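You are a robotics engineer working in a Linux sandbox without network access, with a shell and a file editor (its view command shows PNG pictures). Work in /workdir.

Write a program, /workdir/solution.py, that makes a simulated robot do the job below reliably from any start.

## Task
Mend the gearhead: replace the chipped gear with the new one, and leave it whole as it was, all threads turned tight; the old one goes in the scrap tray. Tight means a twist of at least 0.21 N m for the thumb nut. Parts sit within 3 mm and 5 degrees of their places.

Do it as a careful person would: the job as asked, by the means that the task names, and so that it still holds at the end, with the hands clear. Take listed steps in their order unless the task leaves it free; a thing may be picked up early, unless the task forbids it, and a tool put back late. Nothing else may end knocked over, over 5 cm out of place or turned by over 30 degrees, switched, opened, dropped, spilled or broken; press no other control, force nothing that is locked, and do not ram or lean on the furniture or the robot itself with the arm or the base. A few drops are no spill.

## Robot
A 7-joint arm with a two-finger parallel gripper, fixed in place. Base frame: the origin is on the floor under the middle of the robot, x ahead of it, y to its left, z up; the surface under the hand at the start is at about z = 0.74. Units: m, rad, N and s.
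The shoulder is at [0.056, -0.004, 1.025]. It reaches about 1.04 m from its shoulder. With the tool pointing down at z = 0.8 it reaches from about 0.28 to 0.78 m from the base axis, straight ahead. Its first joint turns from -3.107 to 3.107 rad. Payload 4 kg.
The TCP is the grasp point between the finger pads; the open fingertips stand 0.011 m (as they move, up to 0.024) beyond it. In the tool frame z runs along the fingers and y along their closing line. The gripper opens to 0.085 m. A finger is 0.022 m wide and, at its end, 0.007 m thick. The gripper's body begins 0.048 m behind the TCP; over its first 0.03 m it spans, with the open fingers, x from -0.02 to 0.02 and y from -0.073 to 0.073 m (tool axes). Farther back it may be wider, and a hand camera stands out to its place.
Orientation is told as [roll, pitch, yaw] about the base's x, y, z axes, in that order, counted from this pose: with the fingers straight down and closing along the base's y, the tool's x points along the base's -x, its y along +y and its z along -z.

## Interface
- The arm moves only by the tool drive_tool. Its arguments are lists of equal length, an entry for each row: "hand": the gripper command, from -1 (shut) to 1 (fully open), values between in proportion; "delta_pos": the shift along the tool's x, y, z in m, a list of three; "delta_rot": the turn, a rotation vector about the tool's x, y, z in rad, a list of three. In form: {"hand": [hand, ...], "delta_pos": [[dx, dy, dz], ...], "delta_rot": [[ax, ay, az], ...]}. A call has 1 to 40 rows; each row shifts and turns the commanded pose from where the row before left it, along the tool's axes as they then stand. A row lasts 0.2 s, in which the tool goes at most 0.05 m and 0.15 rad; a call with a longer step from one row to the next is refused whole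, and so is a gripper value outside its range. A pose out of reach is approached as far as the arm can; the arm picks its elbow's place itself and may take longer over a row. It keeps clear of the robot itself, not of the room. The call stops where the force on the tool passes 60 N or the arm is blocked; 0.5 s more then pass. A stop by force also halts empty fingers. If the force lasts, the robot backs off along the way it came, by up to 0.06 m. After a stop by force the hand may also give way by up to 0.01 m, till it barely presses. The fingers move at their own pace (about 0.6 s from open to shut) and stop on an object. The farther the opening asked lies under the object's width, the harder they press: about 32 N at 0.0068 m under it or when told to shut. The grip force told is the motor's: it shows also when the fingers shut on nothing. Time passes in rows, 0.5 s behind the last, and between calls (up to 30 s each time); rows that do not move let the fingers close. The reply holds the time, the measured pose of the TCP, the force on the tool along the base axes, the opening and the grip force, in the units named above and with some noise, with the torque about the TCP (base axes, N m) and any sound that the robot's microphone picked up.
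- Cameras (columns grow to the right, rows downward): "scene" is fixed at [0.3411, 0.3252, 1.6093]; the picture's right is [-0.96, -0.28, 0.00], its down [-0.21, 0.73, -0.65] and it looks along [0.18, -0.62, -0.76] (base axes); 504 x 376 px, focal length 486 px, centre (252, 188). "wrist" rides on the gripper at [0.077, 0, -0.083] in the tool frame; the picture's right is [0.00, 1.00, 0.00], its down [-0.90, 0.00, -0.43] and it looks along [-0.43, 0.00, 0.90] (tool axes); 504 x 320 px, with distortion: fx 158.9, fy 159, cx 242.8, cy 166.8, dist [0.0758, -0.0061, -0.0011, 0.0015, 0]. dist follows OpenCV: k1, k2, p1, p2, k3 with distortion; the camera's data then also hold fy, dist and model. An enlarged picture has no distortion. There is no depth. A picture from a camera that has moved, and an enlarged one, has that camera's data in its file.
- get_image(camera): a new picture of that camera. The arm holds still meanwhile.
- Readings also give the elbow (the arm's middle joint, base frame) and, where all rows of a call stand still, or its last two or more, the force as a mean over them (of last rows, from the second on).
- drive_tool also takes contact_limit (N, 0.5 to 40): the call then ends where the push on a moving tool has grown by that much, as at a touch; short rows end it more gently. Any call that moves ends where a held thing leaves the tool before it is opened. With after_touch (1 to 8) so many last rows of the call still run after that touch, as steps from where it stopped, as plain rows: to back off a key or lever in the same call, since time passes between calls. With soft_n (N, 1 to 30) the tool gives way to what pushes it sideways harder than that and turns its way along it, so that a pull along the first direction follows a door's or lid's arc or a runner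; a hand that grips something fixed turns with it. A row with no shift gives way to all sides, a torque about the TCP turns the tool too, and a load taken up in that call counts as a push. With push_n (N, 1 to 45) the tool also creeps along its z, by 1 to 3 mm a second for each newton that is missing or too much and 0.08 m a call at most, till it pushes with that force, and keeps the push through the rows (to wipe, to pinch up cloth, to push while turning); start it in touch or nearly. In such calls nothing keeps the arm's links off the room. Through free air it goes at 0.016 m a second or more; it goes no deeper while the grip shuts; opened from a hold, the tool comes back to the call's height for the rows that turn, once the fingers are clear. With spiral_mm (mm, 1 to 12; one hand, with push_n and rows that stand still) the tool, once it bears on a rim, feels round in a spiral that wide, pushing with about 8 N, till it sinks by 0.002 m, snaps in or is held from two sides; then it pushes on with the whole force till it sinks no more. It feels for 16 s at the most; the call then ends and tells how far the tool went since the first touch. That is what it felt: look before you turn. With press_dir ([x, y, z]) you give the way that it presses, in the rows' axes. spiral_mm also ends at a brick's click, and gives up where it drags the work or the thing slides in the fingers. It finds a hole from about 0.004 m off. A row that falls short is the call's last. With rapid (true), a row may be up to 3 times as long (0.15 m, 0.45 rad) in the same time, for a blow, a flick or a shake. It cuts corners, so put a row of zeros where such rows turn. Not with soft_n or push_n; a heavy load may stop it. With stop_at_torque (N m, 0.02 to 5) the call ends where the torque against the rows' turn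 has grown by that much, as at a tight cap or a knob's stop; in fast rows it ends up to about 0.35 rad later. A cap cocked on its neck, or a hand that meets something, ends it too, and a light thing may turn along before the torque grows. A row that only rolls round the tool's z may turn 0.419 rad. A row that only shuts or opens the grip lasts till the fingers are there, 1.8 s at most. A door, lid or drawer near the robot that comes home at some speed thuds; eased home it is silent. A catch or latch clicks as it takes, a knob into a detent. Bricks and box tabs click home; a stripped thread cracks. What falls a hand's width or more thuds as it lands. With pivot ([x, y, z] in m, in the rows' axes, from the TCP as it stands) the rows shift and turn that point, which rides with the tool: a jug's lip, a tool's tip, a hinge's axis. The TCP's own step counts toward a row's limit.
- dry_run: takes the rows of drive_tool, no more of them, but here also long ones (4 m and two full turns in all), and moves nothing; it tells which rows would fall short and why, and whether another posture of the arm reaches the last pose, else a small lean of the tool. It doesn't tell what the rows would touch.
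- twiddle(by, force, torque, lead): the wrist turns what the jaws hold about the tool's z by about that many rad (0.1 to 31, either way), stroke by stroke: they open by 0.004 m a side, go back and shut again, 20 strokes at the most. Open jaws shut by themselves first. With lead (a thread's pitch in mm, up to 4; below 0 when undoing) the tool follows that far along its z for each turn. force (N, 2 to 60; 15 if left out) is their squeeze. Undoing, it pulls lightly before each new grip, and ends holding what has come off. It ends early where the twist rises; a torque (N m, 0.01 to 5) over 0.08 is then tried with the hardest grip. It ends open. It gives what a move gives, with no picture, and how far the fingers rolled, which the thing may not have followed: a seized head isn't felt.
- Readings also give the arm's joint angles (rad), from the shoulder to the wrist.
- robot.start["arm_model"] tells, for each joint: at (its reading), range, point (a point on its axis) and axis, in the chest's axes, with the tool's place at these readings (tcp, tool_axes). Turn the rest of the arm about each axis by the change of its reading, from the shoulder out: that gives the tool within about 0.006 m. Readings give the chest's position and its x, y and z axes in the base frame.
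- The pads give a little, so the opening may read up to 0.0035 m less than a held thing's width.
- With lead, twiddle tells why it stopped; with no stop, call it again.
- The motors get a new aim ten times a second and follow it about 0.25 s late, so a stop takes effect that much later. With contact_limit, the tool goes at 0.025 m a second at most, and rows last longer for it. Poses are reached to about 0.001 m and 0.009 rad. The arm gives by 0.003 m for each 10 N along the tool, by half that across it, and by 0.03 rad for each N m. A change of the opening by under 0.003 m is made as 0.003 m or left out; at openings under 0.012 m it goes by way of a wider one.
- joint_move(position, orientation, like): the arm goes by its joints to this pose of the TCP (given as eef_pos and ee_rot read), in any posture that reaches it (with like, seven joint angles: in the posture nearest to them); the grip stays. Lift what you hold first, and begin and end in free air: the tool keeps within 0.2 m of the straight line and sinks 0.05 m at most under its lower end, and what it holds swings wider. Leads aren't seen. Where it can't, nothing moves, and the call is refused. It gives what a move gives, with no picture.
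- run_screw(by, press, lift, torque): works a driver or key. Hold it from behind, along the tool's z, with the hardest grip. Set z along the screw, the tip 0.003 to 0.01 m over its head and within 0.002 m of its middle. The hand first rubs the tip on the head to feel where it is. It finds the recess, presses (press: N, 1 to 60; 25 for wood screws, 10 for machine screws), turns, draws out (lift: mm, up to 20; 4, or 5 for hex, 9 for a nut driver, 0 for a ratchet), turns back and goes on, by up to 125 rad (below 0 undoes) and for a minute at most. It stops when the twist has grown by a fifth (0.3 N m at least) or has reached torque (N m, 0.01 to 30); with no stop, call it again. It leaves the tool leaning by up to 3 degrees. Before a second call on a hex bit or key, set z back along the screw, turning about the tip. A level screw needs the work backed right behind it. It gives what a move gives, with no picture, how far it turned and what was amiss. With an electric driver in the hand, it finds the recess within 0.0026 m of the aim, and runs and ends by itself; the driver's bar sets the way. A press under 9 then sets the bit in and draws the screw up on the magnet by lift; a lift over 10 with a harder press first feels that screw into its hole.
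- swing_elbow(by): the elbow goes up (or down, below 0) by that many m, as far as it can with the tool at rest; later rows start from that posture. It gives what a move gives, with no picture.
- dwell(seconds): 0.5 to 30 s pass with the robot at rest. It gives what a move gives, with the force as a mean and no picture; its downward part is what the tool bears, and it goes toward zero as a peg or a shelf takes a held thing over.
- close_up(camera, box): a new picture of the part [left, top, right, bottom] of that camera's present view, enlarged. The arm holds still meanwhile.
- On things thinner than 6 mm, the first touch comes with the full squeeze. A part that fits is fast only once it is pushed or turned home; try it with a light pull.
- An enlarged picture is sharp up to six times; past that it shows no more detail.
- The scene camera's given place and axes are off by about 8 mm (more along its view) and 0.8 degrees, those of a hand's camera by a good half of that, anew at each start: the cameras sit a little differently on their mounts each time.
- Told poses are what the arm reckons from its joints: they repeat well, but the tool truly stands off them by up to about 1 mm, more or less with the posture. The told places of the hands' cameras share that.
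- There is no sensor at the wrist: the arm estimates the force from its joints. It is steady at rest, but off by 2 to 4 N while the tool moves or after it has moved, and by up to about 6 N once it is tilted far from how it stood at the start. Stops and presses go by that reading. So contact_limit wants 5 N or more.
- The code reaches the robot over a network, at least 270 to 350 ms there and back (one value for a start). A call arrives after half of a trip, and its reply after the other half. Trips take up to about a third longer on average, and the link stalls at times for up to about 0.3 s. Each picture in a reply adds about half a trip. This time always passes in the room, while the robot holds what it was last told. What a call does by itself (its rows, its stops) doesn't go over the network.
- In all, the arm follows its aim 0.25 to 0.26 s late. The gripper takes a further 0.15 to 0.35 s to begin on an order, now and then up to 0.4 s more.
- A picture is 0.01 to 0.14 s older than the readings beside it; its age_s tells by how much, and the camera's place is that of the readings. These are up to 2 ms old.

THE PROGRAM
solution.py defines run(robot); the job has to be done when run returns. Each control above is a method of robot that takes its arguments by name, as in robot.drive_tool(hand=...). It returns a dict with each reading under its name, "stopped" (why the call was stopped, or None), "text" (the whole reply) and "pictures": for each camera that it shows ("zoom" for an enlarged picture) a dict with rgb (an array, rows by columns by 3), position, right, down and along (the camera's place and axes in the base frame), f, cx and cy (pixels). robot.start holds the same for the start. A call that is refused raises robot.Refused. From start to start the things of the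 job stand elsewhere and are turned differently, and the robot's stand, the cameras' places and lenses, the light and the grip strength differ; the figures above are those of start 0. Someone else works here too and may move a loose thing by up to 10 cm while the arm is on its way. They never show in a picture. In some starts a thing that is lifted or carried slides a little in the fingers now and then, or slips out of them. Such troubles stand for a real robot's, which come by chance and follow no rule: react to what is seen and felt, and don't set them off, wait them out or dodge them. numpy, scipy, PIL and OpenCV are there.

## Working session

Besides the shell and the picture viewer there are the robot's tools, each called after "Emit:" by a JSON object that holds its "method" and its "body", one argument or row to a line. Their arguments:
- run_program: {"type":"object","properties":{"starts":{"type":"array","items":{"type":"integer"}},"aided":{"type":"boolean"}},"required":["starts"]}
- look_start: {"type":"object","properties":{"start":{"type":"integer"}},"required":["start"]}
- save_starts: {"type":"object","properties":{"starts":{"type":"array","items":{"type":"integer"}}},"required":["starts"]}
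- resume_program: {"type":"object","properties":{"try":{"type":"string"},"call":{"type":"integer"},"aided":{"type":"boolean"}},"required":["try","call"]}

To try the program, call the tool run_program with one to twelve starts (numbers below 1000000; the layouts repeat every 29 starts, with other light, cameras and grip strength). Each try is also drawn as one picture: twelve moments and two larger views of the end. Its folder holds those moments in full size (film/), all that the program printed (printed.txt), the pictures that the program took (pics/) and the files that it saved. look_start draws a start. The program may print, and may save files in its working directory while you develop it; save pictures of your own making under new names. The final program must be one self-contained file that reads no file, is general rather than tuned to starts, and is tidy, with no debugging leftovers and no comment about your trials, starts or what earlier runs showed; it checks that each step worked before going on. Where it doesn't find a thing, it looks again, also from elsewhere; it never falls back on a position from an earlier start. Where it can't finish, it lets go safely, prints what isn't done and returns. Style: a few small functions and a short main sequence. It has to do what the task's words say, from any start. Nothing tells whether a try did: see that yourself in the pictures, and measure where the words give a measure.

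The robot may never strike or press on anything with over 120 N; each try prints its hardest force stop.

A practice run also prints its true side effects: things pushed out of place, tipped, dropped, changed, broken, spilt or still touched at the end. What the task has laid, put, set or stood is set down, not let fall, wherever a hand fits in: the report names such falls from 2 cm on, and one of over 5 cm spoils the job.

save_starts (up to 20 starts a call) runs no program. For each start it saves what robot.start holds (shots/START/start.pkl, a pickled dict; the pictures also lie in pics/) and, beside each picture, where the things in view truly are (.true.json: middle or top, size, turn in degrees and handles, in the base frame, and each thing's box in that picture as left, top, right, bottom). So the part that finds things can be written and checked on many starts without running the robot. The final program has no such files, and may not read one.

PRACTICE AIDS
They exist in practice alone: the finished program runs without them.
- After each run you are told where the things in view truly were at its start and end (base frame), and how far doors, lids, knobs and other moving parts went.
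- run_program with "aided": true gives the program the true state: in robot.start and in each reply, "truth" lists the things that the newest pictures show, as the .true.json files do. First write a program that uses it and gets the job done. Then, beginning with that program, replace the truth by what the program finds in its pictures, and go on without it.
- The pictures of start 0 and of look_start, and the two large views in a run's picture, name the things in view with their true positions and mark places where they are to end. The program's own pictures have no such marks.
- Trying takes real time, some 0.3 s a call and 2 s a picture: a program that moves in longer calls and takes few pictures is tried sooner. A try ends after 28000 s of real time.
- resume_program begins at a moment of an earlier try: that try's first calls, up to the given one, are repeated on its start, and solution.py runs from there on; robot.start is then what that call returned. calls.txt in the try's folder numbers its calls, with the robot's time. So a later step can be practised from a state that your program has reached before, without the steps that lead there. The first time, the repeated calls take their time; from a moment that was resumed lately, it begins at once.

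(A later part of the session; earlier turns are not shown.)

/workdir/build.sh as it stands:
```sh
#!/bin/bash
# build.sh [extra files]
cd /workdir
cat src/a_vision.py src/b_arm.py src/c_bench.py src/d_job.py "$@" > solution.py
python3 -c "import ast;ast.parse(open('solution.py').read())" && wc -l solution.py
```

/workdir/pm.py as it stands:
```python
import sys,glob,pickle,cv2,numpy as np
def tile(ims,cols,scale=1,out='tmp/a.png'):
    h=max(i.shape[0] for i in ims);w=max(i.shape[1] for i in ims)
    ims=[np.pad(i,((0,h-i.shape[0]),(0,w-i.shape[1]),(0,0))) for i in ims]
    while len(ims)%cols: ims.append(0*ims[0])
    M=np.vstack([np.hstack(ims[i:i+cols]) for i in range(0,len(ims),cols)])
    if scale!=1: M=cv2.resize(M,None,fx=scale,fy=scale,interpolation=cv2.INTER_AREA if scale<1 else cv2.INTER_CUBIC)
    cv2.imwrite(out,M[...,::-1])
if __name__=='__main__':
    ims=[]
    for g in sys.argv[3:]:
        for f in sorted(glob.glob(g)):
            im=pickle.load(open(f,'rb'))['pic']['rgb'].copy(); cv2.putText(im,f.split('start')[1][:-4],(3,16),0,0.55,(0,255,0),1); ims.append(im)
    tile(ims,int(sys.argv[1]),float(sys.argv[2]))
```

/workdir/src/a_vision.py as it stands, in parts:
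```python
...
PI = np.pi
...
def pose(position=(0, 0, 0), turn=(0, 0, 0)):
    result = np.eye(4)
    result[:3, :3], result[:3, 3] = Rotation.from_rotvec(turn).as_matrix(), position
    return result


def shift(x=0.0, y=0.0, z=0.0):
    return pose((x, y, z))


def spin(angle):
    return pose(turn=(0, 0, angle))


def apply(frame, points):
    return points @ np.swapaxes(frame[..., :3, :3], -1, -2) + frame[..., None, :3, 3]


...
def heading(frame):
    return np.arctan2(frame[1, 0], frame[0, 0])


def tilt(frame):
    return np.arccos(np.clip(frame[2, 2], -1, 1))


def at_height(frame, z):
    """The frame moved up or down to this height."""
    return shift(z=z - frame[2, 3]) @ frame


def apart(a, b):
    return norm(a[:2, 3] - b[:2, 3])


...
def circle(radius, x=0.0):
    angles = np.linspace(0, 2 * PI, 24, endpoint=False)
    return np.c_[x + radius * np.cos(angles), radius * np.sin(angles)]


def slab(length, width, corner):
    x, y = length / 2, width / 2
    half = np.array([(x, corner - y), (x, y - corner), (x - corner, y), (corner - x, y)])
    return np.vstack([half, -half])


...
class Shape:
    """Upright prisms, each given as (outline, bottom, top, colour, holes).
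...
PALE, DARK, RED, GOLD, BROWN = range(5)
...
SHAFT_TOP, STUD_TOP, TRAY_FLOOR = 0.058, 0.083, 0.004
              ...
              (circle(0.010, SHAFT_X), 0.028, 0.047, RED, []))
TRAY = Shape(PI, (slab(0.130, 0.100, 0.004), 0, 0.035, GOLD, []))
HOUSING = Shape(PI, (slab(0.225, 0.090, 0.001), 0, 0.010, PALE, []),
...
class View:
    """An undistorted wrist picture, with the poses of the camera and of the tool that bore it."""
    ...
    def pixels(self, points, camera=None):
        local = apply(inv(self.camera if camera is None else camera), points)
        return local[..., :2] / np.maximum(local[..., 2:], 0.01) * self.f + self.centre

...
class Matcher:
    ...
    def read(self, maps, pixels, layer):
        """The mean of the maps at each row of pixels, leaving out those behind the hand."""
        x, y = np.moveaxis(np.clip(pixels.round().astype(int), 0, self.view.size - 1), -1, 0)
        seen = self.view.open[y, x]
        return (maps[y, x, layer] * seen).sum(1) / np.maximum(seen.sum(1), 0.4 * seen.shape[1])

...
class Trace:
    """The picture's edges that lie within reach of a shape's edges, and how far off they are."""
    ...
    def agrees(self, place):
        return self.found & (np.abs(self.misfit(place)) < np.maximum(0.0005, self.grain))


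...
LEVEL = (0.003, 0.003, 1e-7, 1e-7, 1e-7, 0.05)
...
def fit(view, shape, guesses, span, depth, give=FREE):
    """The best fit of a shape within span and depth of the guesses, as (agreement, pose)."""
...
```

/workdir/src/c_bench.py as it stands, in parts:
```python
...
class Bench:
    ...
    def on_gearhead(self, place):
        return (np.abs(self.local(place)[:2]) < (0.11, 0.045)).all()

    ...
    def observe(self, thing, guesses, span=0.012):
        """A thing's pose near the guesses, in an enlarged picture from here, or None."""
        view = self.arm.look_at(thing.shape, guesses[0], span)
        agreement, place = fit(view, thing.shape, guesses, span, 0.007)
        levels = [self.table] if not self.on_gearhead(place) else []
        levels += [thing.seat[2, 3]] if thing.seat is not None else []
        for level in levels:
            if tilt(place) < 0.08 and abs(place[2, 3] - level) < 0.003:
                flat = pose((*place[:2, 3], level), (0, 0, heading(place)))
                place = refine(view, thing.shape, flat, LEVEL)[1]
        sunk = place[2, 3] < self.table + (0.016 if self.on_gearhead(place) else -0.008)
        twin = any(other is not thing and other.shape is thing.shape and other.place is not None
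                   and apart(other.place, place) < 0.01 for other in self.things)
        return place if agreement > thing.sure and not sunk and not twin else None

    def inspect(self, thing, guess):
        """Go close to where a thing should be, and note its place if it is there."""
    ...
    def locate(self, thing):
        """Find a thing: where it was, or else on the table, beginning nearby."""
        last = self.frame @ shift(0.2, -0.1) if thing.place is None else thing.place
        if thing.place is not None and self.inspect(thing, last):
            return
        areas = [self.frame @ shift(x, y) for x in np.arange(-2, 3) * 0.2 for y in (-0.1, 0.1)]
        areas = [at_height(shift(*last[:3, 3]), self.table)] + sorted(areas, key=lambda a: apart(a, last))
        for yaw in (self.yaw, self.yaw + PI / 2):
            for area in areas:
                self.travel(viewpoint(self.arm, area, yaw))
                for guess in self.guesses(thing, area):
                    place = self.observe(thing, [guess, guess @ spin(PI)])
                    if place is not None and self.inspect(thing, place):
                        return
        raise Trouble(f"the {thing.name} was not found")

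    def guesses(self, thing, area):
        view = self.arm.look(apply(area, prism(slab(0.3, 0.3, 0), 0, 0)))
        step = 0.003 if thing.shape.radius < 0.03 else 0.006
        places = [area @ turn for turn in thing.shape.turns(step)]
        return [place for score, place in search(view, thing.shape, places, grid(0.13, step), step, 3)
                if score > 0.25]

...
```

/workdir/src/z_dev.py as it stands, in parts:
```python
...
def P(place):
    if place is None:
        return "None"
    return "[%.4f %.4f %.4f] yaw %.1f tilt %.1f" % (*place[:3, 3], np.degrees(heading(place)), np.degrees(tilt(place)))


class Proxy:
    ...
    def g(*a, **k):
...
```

```bash
cd /workdir; cat > ov.py <<'E'
import sys,glob,cv2
from pm import tile
fs=[f for g in sys.argv[3:] for f in sorted(glob.glob(g))]
tile([cv2.imread(f)[...,::-1] for f in fs],int(sys.argv[1]),float(sys.argv[2]))
E
python3 ov.py 3 1 runs/009_start0/o00{36,38,48,73,75}.png runs/009_start5/o006[0-9].png; grep -h "FIT scrap" runs/009_start{2,5,12}/log.txt | cut -c1-150
```

```text
   FIT scrap tray 0.75 [0.3258 -0.1338 0.7292] yaw 37.2 tilt 1.0 | truth [ 0.331 -0.138] foot 0 yaw -143.0 tilt None err [-5.2  4.2] cpu 0.2
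   FIT scrap tray 0.33 [0.2831 -0.1532 0.7398] yaw -52.6 tilt 0.8 | truth [ 0.331 -0.138] foot 0 yaw -143.0 tilt None err [-47.9 -15.2] cpu 0.2
   FIT scrap tray 0.81 [0.3269 -0.1354 0.7322] yaw -142.9 tilt 0.2 | truth [ 0.331 -0.138] foot 0 yaw -143.0 tilt None err [-4.1  2.6] cpu 0.2
   FIT scrap tray 0.89 [0.3299 -0.1384 0.7393] yaw -142.8 tilt 1.6 | truth [ 0.331 -0.138] foot 0 yaw -143.0 tilt None err [-1.1 -0.4] cpu 0.1
   FIT scrap tray 0.55 [0.1570 -0.8137 0.7320] yaw 157.5 tilt 2.2 | truth [ 0.138 -0.817] foot 0 yaw -112.0 tilt None err [19.   3.3] cpu 0.2
   FIT scrap tray 0.82 [0.1425 -0.8237 0.7296] yaw 68.3 tilt 1.4 | truth [ 0.138 -0.817] foot 0 yaw -112.0 tilt None err [ 4.5 -6.7] cpu 0.2
   FIT scrap tray 0.13 [0.1370 -0.7427 0.7461] yaw -86.1 tilt 0.8 | truth [ 0.138 -0.817] foot 0 yaw -112.0 tilt None err [-1.  74.3] cpu 0.2
   FIT scrap tray 0.19 [0.3862 -0.5221 0.7437] yaw 75.3 tilt 0.9 | truth [ 0.138 -0.817] foot 0 yaw -112.0 tilt None err [248.2 294.9] cpu 0.2
   FIT scrap tray 0.82 [0.1420 -0.8217 0.7290] yaw -111.9 tilt 2.8 | truth [ 0.138 -0.817] foot 0 yaw -112.0 tilt None err [ 4.  -4.7] cpu 0.2
   FIT scrap tray 0.52 [0.1249 -0.8535 0.7361] yaw 67.8 tilt 0.4 | truth [ 0.138 -0.817] foot 0 yaw -112.0 tilt None err [-13.1 -36.5] cpu 0.2
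   FIT scrap tray 0.28 [0.1494 -0.7850 0.7430] yaw -119.2 tilt 3.2 | truth [ 0.138 -0.817] foot 0 yaw -112.0 tilt None err [11.4 32. ] cpu 0.2
   FIT scrap tray 0.36 [0.3871 -0.5122 0.7278] yaw -135.4 tilt 2.2 | truth [ 0.138 -0.817] foot 0 yaw -112.0 tilt None err [249.1 304.8] cpu 0.2
   FIT scrap tray 0.38 [0.4593 -0.7155 0.7420] yaw -141.4 tilt 3.6 | truth [ 0.138 -0.817] foot 0 yaw -112.0 tilt None err [321.3 101.5] cpu 0.1
   FIT scrap tray 0.27 [0.3461 -0.5893 0.7332] yaw 134.8 tilt 0.6 | truth [ 0.138 -0.817] foot 0 yaw -112.0 tilt None err [208.1 227.7] cpu 0.1
   FIT scrap tray 0.31 [0.6391 -0.5822 0.7292] yaw 56.3 tilt 3.1 | truth [ 0.138 -0.817] foot 0 yaw -112.0 tilt None err [501.1 234.8] cpu 0.2
   FIT scrap tray 0.80 [0.1389 -0.8174 0.7407] yaw 67.6 tilt 1.4 | truth [ 0.138 -0.817] foot 0 yaw -112.0 tilt None err [ 0.9 -0.4] cpu 0.2
   FIT scrap tray 0.73 [0.1407 -0.8184 0.7344] yaw 67.9 tilt 2.1 | truth [ 0.138 -0.817] foot 0 yaw -112.0 tilt None err [ 2.7 -1.4] cpu 0.1
   FIT scrap tray 0.68 [0.2110 -0.8264 0.7392] yaw -172.3 tilt 0.3 | truth [ 0.21  -0.825] foot 0 yaw 8.0 tilt None err [ 1.  -1.4] cpu 0.2
   FIT scrap tray 0.95 [0.2107 -0.8248 0.7396] yaw -172.2 tilt 0.4 | truth [ 0.21  -0.825] foot 0 yaw 8.0 tilt None err [0.7 0.2] cpu 0.1
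```

View /workdir/tmp/a.png

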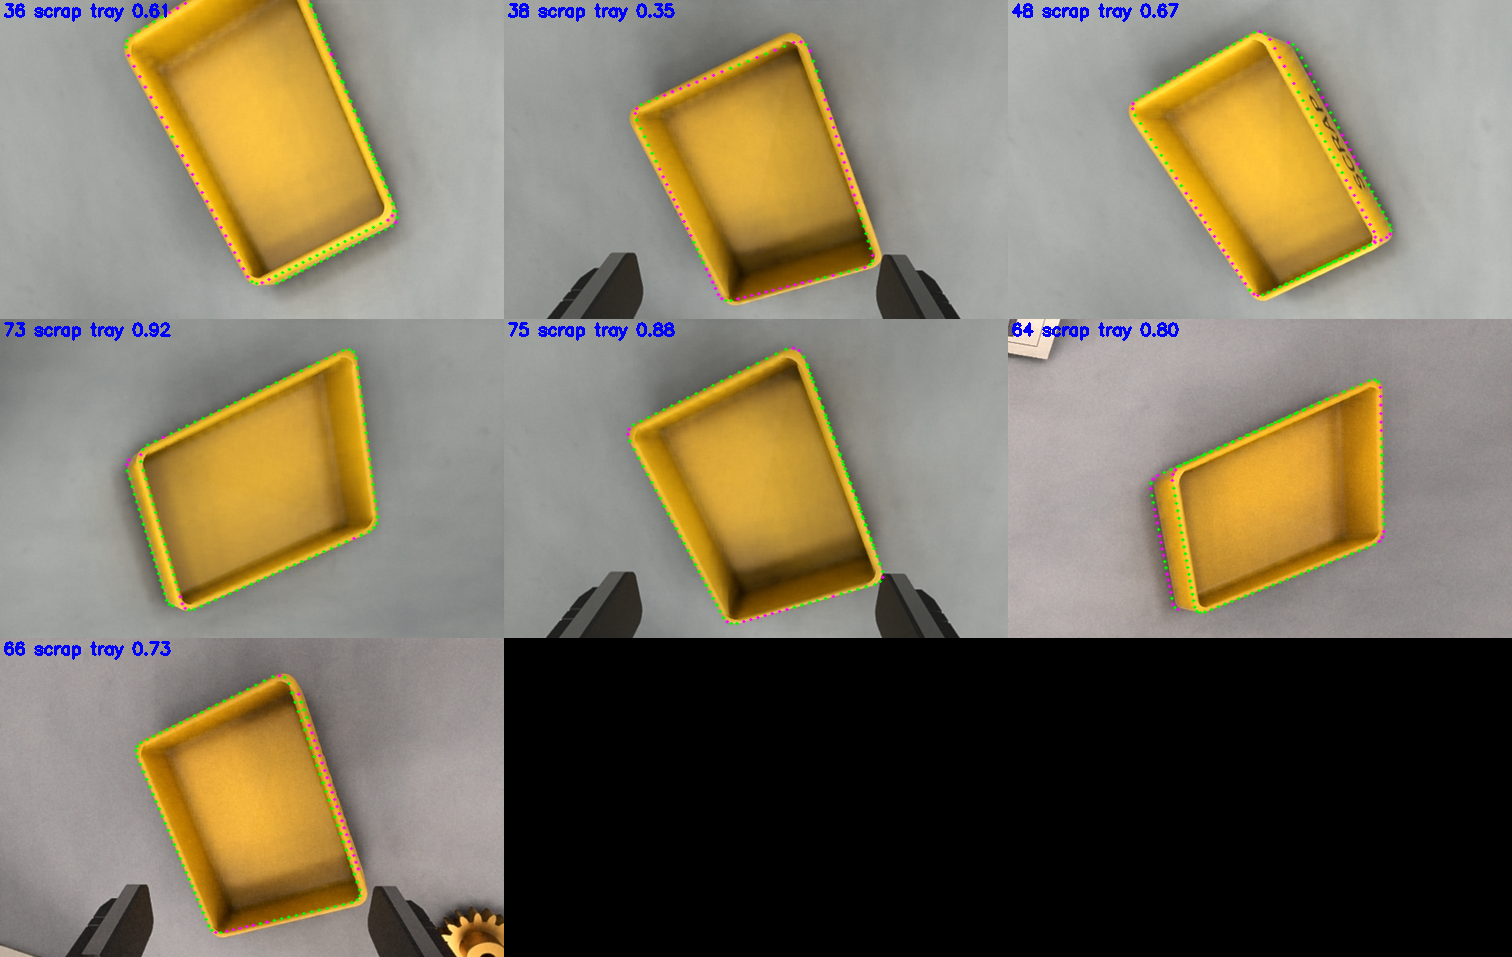

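```bash
cd /workdir; cat > ol.py <<'E'
import sys,glob,pickle,time,re
exec(open('src/a_vision.py').read())
from pm import tile
np.set_printoptions(precision=4,suppress=True,linewidth=200)
def load(f):
    d=pickle.load(open(f,'rb')); v=View(d['pic'],d['told'],d['mount'],d['last']['opening']); v.truth=d['truth']; v.raw=d['pic']['rgb']; v.frame=d['frame']; v.last=d['last']; return v
def draw(v,shape,place,txt=''):
    im=v.raw.copy(); t=Trace(v,shape,place,0.0008); ok=t.agrees(place)
    for p,o in zip(v.pixels(apply(place,t.points)),ok): cv2.circle(im,tuple((np.clip(p,-999,999)*16).astype(int).tolist()),16,(0,255,0) if o else (255,0,255),-1,16,4)
    cv2.putText(im,txt,(3,16),0,0.55,(0,0,255),2); return im
def P(place): return "[%.4f %.4f %.4f] yaw %.1f tilt %.1f" % (*place[:3, 3], np.degrees(heading(place)), np.degrees(tilt(place)))
def fits(run,name):
    n=None
    for l in open(run+'/log.txt'):
        m=re.match(r'\s+#(\d+) close_up',l)
        if m: n=int(m[1])
        m=re.match(r'\s+FIT '+name+r' ([\d.]+) \[(\S+) (\S+) (\S+)\] yaw (\S+)',l)
        if m: yield run+'/p%04d.pkl'%n,float(m[1]),pose([float(m[i]) for i in(2,3,4)],(0,0,np.radians(float(m[5]))))
E
cat > t1.py <<'E'
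from ol import *
ims=[]
for wall in (0.003,0.004):
  T=Shape(PI, (slab(0.130, 0.100, 0.004), 0, 0.035, GOLD, [slab(0.13-2*wall,0.1-2*wall,0.003)]))
  T.spots=TRAY.spots
  out=[]
  for run in sorted(glob.glob('runs/009_*')):
    for f,q,p in fits(run,'scrap tray'):
        v=load(f); g=at_height(p,v.frame[2,3])
        t=[t for t in v.truth if t['name']=='scrap tray']; c=np.array(t[0].get('centre',t[0].get('top')))[:2] if t else np.zeros(2)
        q1,p1=fit(v,T,[g],0.012,0.007); q2,p2=fit(v,T,[g],0.012,0,LEVEL)
        print(f,q,'free %.2f z %.1f level %.2f'%(q1,(p1[2,3]-g[2,3])*1000,q2),(p2[:2,3]-c)*1000)
        if q2>.5 and wall==0.003: ims.append(draw(v,T,p2,'%.2f'%q2))
tile(ims[:12],4,.8)
E
python3 t1.py
```

```text
Traceback (most recent call last):
  File "/workdir/t1.py", line 4, in <module>
    T=Shape(PI, (slab(0.130, 0.100, 0.004), 0, 0.035, GOLD, [slab(0.13-2*wall,0.1-2*wall,0.003)]))
  File "<string>", line 134, in __init__
IndexError: too many indices for array: array is 1-dimensional, but 2 were indexed
```

View /workdir/tmp/a.png

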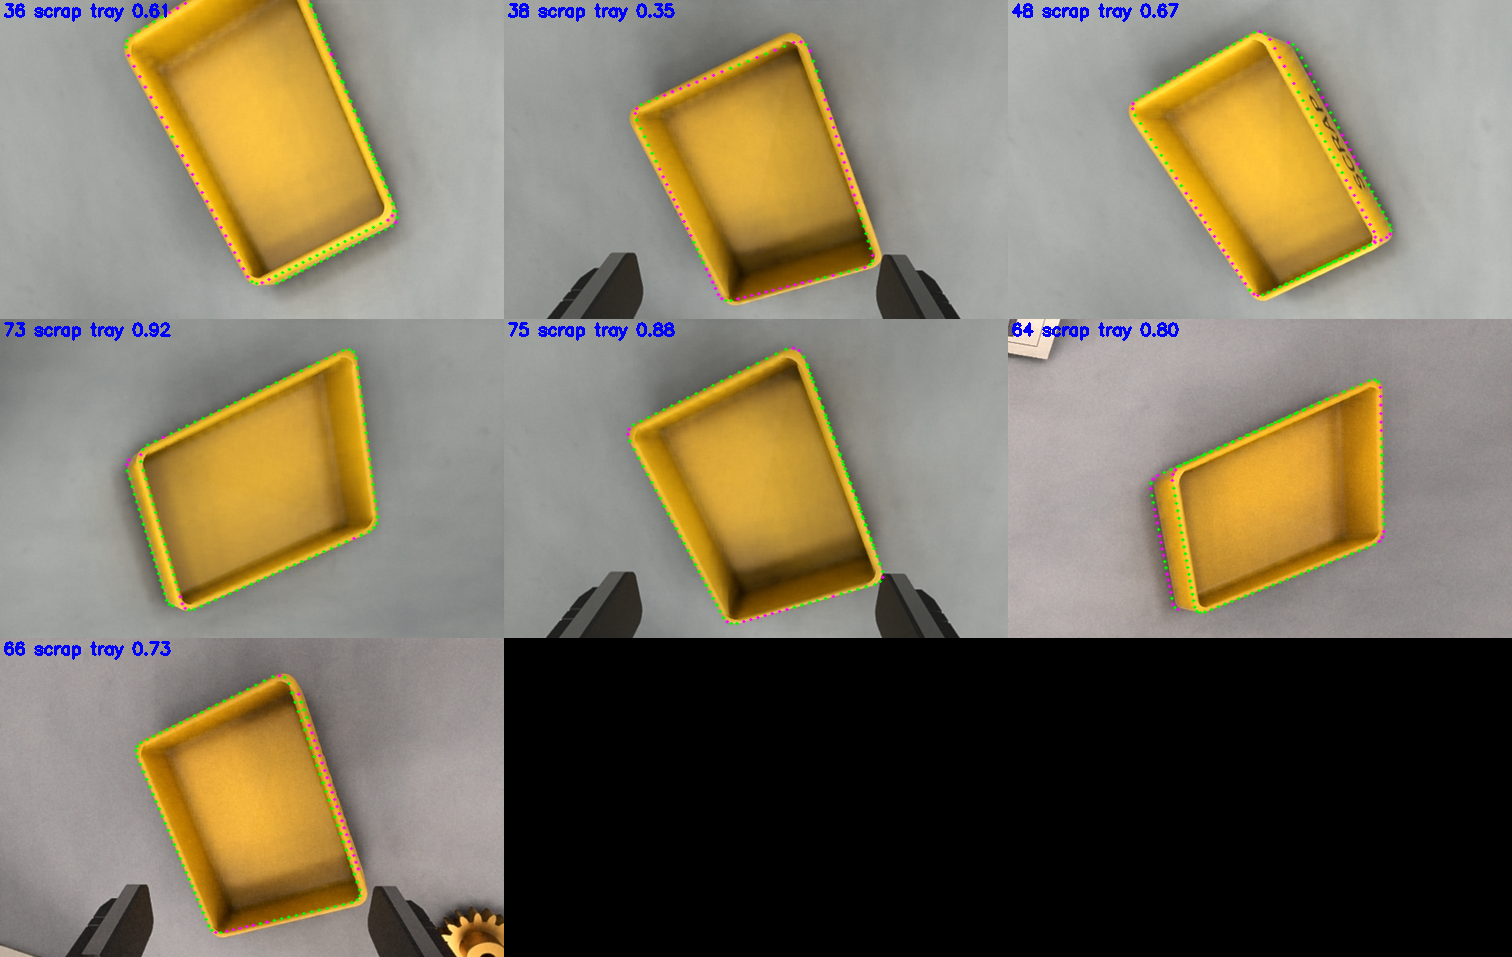

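```bash
cd /workdir; cat > t1.py <<'E'
from ol import *
ims=[]
for wall in (0.003,0.004):
  T=Shape(PI, (slab(0.130, 0.100, 0.004), 0, 0.035, GOLD, []),(slab(0.13-2*wall,0.1-2*wall,0.003),0.004,0.035,GOLD,[]))
  out=[]
  for run in sorted(glob.glob('runs/009_*')):
    for f,q,p in fits(run,'scrap tray'):
        v=load(f); g=at_height(p,v.frame[2,3])
        t=[t for t in v.truth if t['name']=='scrap tray']; c=np.array(t[0].get('centre',t[0].get('top')))[:2] if t else np.zeros(2)
        q1,p1=fit(v,T,[g],0.012,0.007); q2,p2=fit(v,T,[g],0.012,0,LEVEL)
        if max(q,q1,q2)>.4:print(f,q,'free %.2f z %.1f level %.2f'%(q1,(p1[2,3]-g[2,3])*1000,q2),((p2[:2,3]-c)*1000).round(1))
        if q2>.5 and wall==0.003: ims.append(draw(v,T,p2,'%.2f'%q2))
tile(ims[:12],4,.8)
E
python3 t1.py
```

```text
runs/009_start0/p0036.pkl 0.61 free 0.87 z -2.5 level 0.73 [ 1.4 -1.9]
runs/009_start0/p0038.pkl 0.35 free 0.64 z -0.6 level 0.71 [-0.6 -0.8]
runs/009_start0/p0048.pkl 0.67 free 0.79 z -4.4 level 0.72 [ 1.4 -1.5]
runs/009_start0/p0054.pkl 0.5 free 0.33 z -9.1 level 0.34 [ 97.1 446.4]
runs/009_start0/p0069.pkl 0.46 free 0.30 z -10.1 level 0.40 [-127.5  255. ]
runs/009_start0/p0070.pkl 0.46 free 0.21 z 8.5 level 0.26 [-103.6  297.5]
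runs/009_start0/p0073.pkl 0.92 free 0.82 z -4.3 level 0.68 [ 1.8 -0.7]
runs/009_start0/p0075.pkl 0.88 free 0.71 z 0.1 level 0.67 [ 0.5 -0.6]
runs/009_start12/p0027.pkl 0.68 free 0.79 z -1.4 level 0.73 [ 0.9 -1. ]
runs/009_start12/p0029.pkl 0.95 free 0.83 z -0.2 level 0.82 [0.6 0.5]
runs/009_start2/p0027.pkl 0.75 free 0.73 z -4.3 level 0.60 [-2.5 -0.4]
runs/009_start2/p0031.pkl 0.81 free 0.75 z -4.0 level 0.59 [-2.4 -0.4]
runs/009_start2/p0033.pkl 0.89 free 0.74 z 0.4 level 0.65 [-1.7  0.5]
runs/009_start5/p0031.pkl 0.55 free 0.52 z -4.4 level 0.35 [21.7  5.9]
runs/009_start5/p0034.pkl 0.82 free 0.74 z -1.5 level 0.55 [-0.5 -0.7]
runs/009_start5/p0041.pkl 0.82 free 0.91 z -3.4 level 0.75 [ 0.2 -1.2]
runs/009_start5/p0042.pkl 0.52 free 0.51 z -3.7 level 0.31 [-12.5 -33.2]
runs/009_start5/p0043.pkl 0.28 free 0.41 z 4.8 level 0.20 [ 6.1 19.2]
runs/009_start5/p0064.pkl 0.8 free 0.73 z -8.2 level 0.75 [ 0.6 -1.4]
runs/009_start5/p0066.pkl 0.73 free 0.84 z -0.7 level 0.72 [0.8 0.7]
runs/009_start0/p0036.pkl 0.61 free 0.74 z 0.3 level 0.70 [ 1.4 -1.9]
runs/009_start0/p0038.pkl 0.35 free 0.81 z 0.2 level 0.82 [-0.3 -1.1]
runs/009_start0/p0048.pkl 0.67 free 0.77 z 0.1 level 0.78 [ 1.5 -1.6]
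runs/009_start0/p0054.pkl 0.5 free 0.33 z -8.7 level 0.33 [ 97.2 446.2]
runs/009_start0/p0069.pkl 0.46 free 0.26 z -2.5 level 0.27 [-127.5  258.2]
runs/009_start0/p0070.pkl 0.46 free 0.18 z -3.1 level 0.21 [-103.1  295.2]
runs/009_start0/p0073.pkl 0.92 free 0.78 z -1.8 level 0.80 [ 1.5 -0.8]
runs/009_start0/p0075.pkl 0.88 free 0.80 z 1.0 level 0.72 [ 0.7 -1.2]
runs/009_start12/p0027.pkl 0.68 free 0.68 z 0.3 level 0.64 [ 0.8 -1. ]
runs/009_start12/p0029.pkl 0.95 free 0.73 z 0.0 level 0.74 [0.7 0.3]
runs/009_start2/p0027.pkl 0.75 free 0.72 z -0.9 level 0.71 [-2.8 -0.1]
runs/009_start2/p0031.pkl 0.81 free 0.71 z -1.0 level 0.71 [-2.8 -0.1]
runs/009_start2/p0033.pkl 0.89 free 0.69 z 0.3 level 0.68 [-1.  -0.3]
runs/009_start5/p0031.pkl 0.55 free 0.44 z -11.6 level 0.23 [23.1  5.7]
runs/009_start5/p0034.pkl 0.82 free 0.71 z 0.2 level 0.67 [-0.4 -0.8]
runs/009_start5/p0041.pkl 0.82 free 0.76 z -1.4 level 0.68 [ 0.3 -1.3]
runs/009_start5/p0042.pkl 0.52 free 0.36 z -2.5 level 0.31 [-12.6 -33.3]
runs/009_start5/p0043.pkl 0.28 free 0.45 z 9.6 level 0.39 [ 7.7 17.6]
runs/009_start5/p0064.pkl 0.8 free 0.80 z 1.8 level 0.67 [ 0.7 -1.6]
runs/009_start5/p0066.pkl 0.73 free 0.69 z 0.8 level 0.67 [0.7 0.5]
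```

```bash
cd /workdir; python3 - <<'E'
p='src/a_vision.py'; s=open(p).read()
s=s.replace('''TRAY = Shape(PI, (slab(0.130, 0.100, 0.004), 0, 0.035, GOLD, []))''','''TRAY = Shape(PI, (slab(0.130, 0.100, 0.004), 0, 0.035, GOLD, []),
             (slab(0.1225, 0.0925, 0.003), TRAY_FLOOR, 0.035, GOLD, []))''')
open(p,'w').write(s)
p='src/c_bench.py'; s=open(p).read()
a=s.index('        levels = [self.table] if not'); b=s.index('        twin = any(')
s=s[:a]+'''        on_pins = thing.seat is not None and apart(place, thing.seat) < 0.01
        level = thing.seat[2, 3] if on_pins else self.table
        if place[2, 3] < level + 0.0035 and tilt(place) < 0.1:
            flat = pose((*place[:2, 3], level), (0, 0, heading(place)))
            agreement, place = fit(view, thing.shape, [flat], 0.005, 0, LEVEL)
        sunk = place[2, 3] < self.table + (0.016 if self.on_gearhead(place) else -0.008)
'''+s[b:]
s=s.replace('''                for guess in self.guesses(thing, area):
                    place = self.observe(thing, [guess, guess @ spin(PI)])
                    if place is not None and self.inspect(thing, place):
                        return
''','''                places = [self.observe(thing, [guess, guess @ spin(PI)]) for guess in self.guesses(thing, area)]
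                if any(self.inspect(thing, place) for place in places if place is not None):
                    return
''')
s=s.replace('''        areas = [at_height(shift(*last[:3, 3]), self.table)] + sorted(areas, key=lambda a: apart(a, last))
''','''        nearby = [] if thing.place is None and last is start else [at_height(shift(*last[:3, 3]), self.table)]
        areas = nearby + sorted(areas, key=lambda area: apart(area, last))
''')
s=s.replace('''        last = self.frame @ shift(0.2, -0.1) if thing.place is None else thing.place
        if thing.place is not None and self.inspect(thing, last):
            return
        areas = [self.frame @ shift(x, y) for x in np.arange(-2, 3) * 0.2 for y in (-0.1, 0.1)]
        nearby = [] if thing.place is None and last is start else [at_height(shift(*last[:3, 3]), self.table)]
        areas = nearby + sorted(areas, key=lambda area: apart(area, last))
''','''        areas = [self.frame @ shift(x, y) for x in (0.2, 0.4, 0, -0.2, -0.4) for y in (-0.1, 0.1)]
        if thing.place is not None:
            last = shift(*thing.place[:2, 3], self.table)
            areas = sorted([last] + areas, key=lambda area: apart(area, last))
            if self.inspect(thing, thing.place):
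                return
''')
open(p,'w').write(s)
E
./build.sh src/z_dev.py
```

```text
1277 solution.py
```

Emit:
{"method": "run_program", "body": {
  "starts": [29,31,34,41],
  "aided": true
}}

```text
start 29: the program ran to its end; ended at 1113 s after 460 calls; force stops 0; side effects: none; picture: runs/010_start29/film.png
truly, at the start (base frame, m): dressing wheel middle [0.53, -0.215, 0.778], turned -80.0 degrees; new gear middle [0.409, -0.471, 0.751], turned 71.0 degrees; gear cover middle [0.53, -0.18, 0.798], turned -90.0 degrees; guide plate middle [0.53, -0.18, 0.806], turned -90.0 degrees; thumb nut middle [0.53, -0.104, 0.819], turned -90.0 degrees; thumb nut middle [0.53, -0.256, 0.819], turned -90.0 degrees; scrap tray top [0.661, -0.479, 0.744], turned -66.0 degrees; leaflet middle [0.79, -0.102, 0.873], turned -105.0 degrees
truly, at the end (base frame, m): dressing wheel middle [0.53, -0.215, 0.778], turned -80.0 degrees; gear cover middle [0.53, -0.18, 0.798], turned -90.0 degrees; guide plate middle [0.53, -0.18, 0.806], turned -90.0 degrees; thumb nut middle [0.53, -0.104, 0.819], turned -122.0 degrees; thumb nut middle [0.53, -0.256, 0.819], turned -78.0 degrees; chipped gear middle [0.659, -0.475, 0.755], turned -43.0 degrees; scrap tray top [0.661, -0.479, 0.744], turned -66.0 degrees; leaflet middle [0.79, -0.102, 0.873], turned -105.0 degrees; scrap tray middle [0.661, -0.479, 0.757], turned -66.0 degrees
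The guide plate: it slipped out of the fingers.
The gearhead is mended.
t 1113.1 calls 460 cpu 35

start 31: the program ran to its end; ended at 1127 s after 650 calls; force stops 0; side effects: none; picture: runs/010_start31/film.png
truly, at the start (base frame, m): dressing wheel middle [0.48, -0.115, 0.778], turned -80.0 degrees; new gear middle [0.488, -0.279, 0.751], turned -16.0 degrees; gear cover middle [0.48, -0.08, 0.798], turned -90.0 degrees; guide plate middle [0.48, -0.08, 0.806], turned -90.0 degrees; thumb nut middle [0.48, -0.004, 0.819], turned -90.0 degrees; thumb nut middle [0.48, -0.156, 0.819], turned -90.0 degrees; scrap tray top [0.331, -0.138, 0.744], turned -143.0 degrees; scrap tray middle [0.331, -0.138, 0.757], turned -143.0 degrees; leaflet middle [0.765, -0.192, 0.873], turned -81.0 degrees
truly, at the end (base frame, m): drive pinion middle [0.48, -0.038, 0.767], turned -75.0 degrees; dressing wheel middle [0.48, -0.115, 0.778], turned -80.0 degrees; new gear middle [0.48, -0.073, 0.773], turned -21.0 degrees; spacer bush middle [0.48, -0.072, 0.79], turned -13.0 degrees; gear cover middle [0.438, -0.145, 0.798], turned 50.0 degrees; guide plate middle [0.582, 0.16, 0.744], turned -89.0 degrees; thumb nut middle [0.376, 0.069, 0.748], turned 18.0 degrees; thumb nut middle [0.333, -0.357, 0.748], turned -36.0 degrees; chipped gear middle [0.326, -0.135, 0.755], turned -96.0 degrees; scrap tray top [0.327, -0.134, 0.744], turned -140.0 degrees; scrap tray middle [0.327, -0.134, 0.757], turned -140.0 degrees
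The spacer bush: it slipped out of the fingers.
The gear cover: it slipped out of the fingers.
The gear cover: the gear cover was not found.
The gear cover: the gear cover was not found.
The gear cover: the gear cover was not found.
The gear cover: the gear cover was not found.
The gear cover: the gear cover was not found.
Stopped: 5 attempts with the gear cover failed. Not done: build the gearhead up with the new gear; tighten the thumb nuts.
t 1127.3 calls 650 cpu 181

start 34: the program ran to its end; ended at 1067 s after 433 calls; force stops 0; side effects: none; picture: runs/010_start34/film.png
truly, at the start (base frame, m): dressing wheel middle [0.329, -0.562, 0.778], turned -125.0 degrees; new gear middle [0.091, -0.669, 0.751], turned 35.0 degrees; gear cover middle [0.354, -0.537, 0.798], turned -135.0 degrees; guide plate middle [0.354, -0.537, 0.806], turned -135.0 degrees; thumb nut middle [0.407, -0.484, 0.819], turned -135.0 degrees; thumb nut middle [0.3, -0.591, 0.819], turned -135.0 degrees; scrap tray top [0.138, -0.817, 0.744], turned -112.0 degrees
truly, at the end (base frame, m): dressing wheel middle [0.329, -0.562, 0.778], turned -125.0 degrees; gear cover middle [0.354, -0.538, 0.798], turned -135.0 degrees; guide plate middle [0.354, -0.538, 0.806], turned -135.0 degrees; thumb nut middle [0.407, -0.484, 0.819], turned -23.0 degrees; thumb nut middle [0.3, -0.591, 0.819], turned -134.0 degrees; chipped gear middle [0.134, -0.812, 0.755], turned -90.0 degrees; scrap tray top [0.138, -0.817, 0.744], turned -112.0 degrees; leaflet middle [0.541, -0.712, 0.873], turned -142.0 degrees
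The gearhead is mended.
t 1066.9 calls 433 cpu 33

start 41: the program ran to its end; ended at 1073 s after 424 calls; force stops 0; side effects: none; picture: runs/010_start41/film.png
truly, at the start (base frame, m): new gear middle [0.239, -0.575, 0.751], turned -152.0 degrees; gear cover middle [0.354, -0.608, 0.798], turned -135.0 degrees; guide plate middle [0.354, -0.608, 0.806], turned -135.0 degrees; thumb nut middle [0.407, -0.554, 0.819], turned -135.0 degrees; thumb nut middle [0.3, -0.662, 0.819], turned -135.0 degrees; scrap tray top [0.21, -0.825, 0.744], turned 8.0 degrees
truly, at the end (base frame, m): dressing wheel middle [0.329, -0.633, 0.778], turned -125.0 degrees; gear cover middle [0.353, -0.608, 0.798], turned -135.0 degrees; guide plate middle [0.354, -0.609, 0.806], turned -135.0 degrees; thumb nut middle [0.407, -0.554, 0.819], turned -30.0 degrees; thumb nut middle [0.3, -0.662, 0.819], turned 5.0 degrees; chipped gear middle [0.212, -0.823, 0.755], turned -82.0 degrees; scrap tray top [0.21, -0.825, 0.744], turned 8.0 degrees; leaflet middle [0.58, -0.652, 0.873], turned -138.0 degrees; scrap tray middle [0.21, -0.825, 0.757], turned 8.0 degrees
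The gearhead is mended.
t 1073.2 calls 424 cpu 34
```

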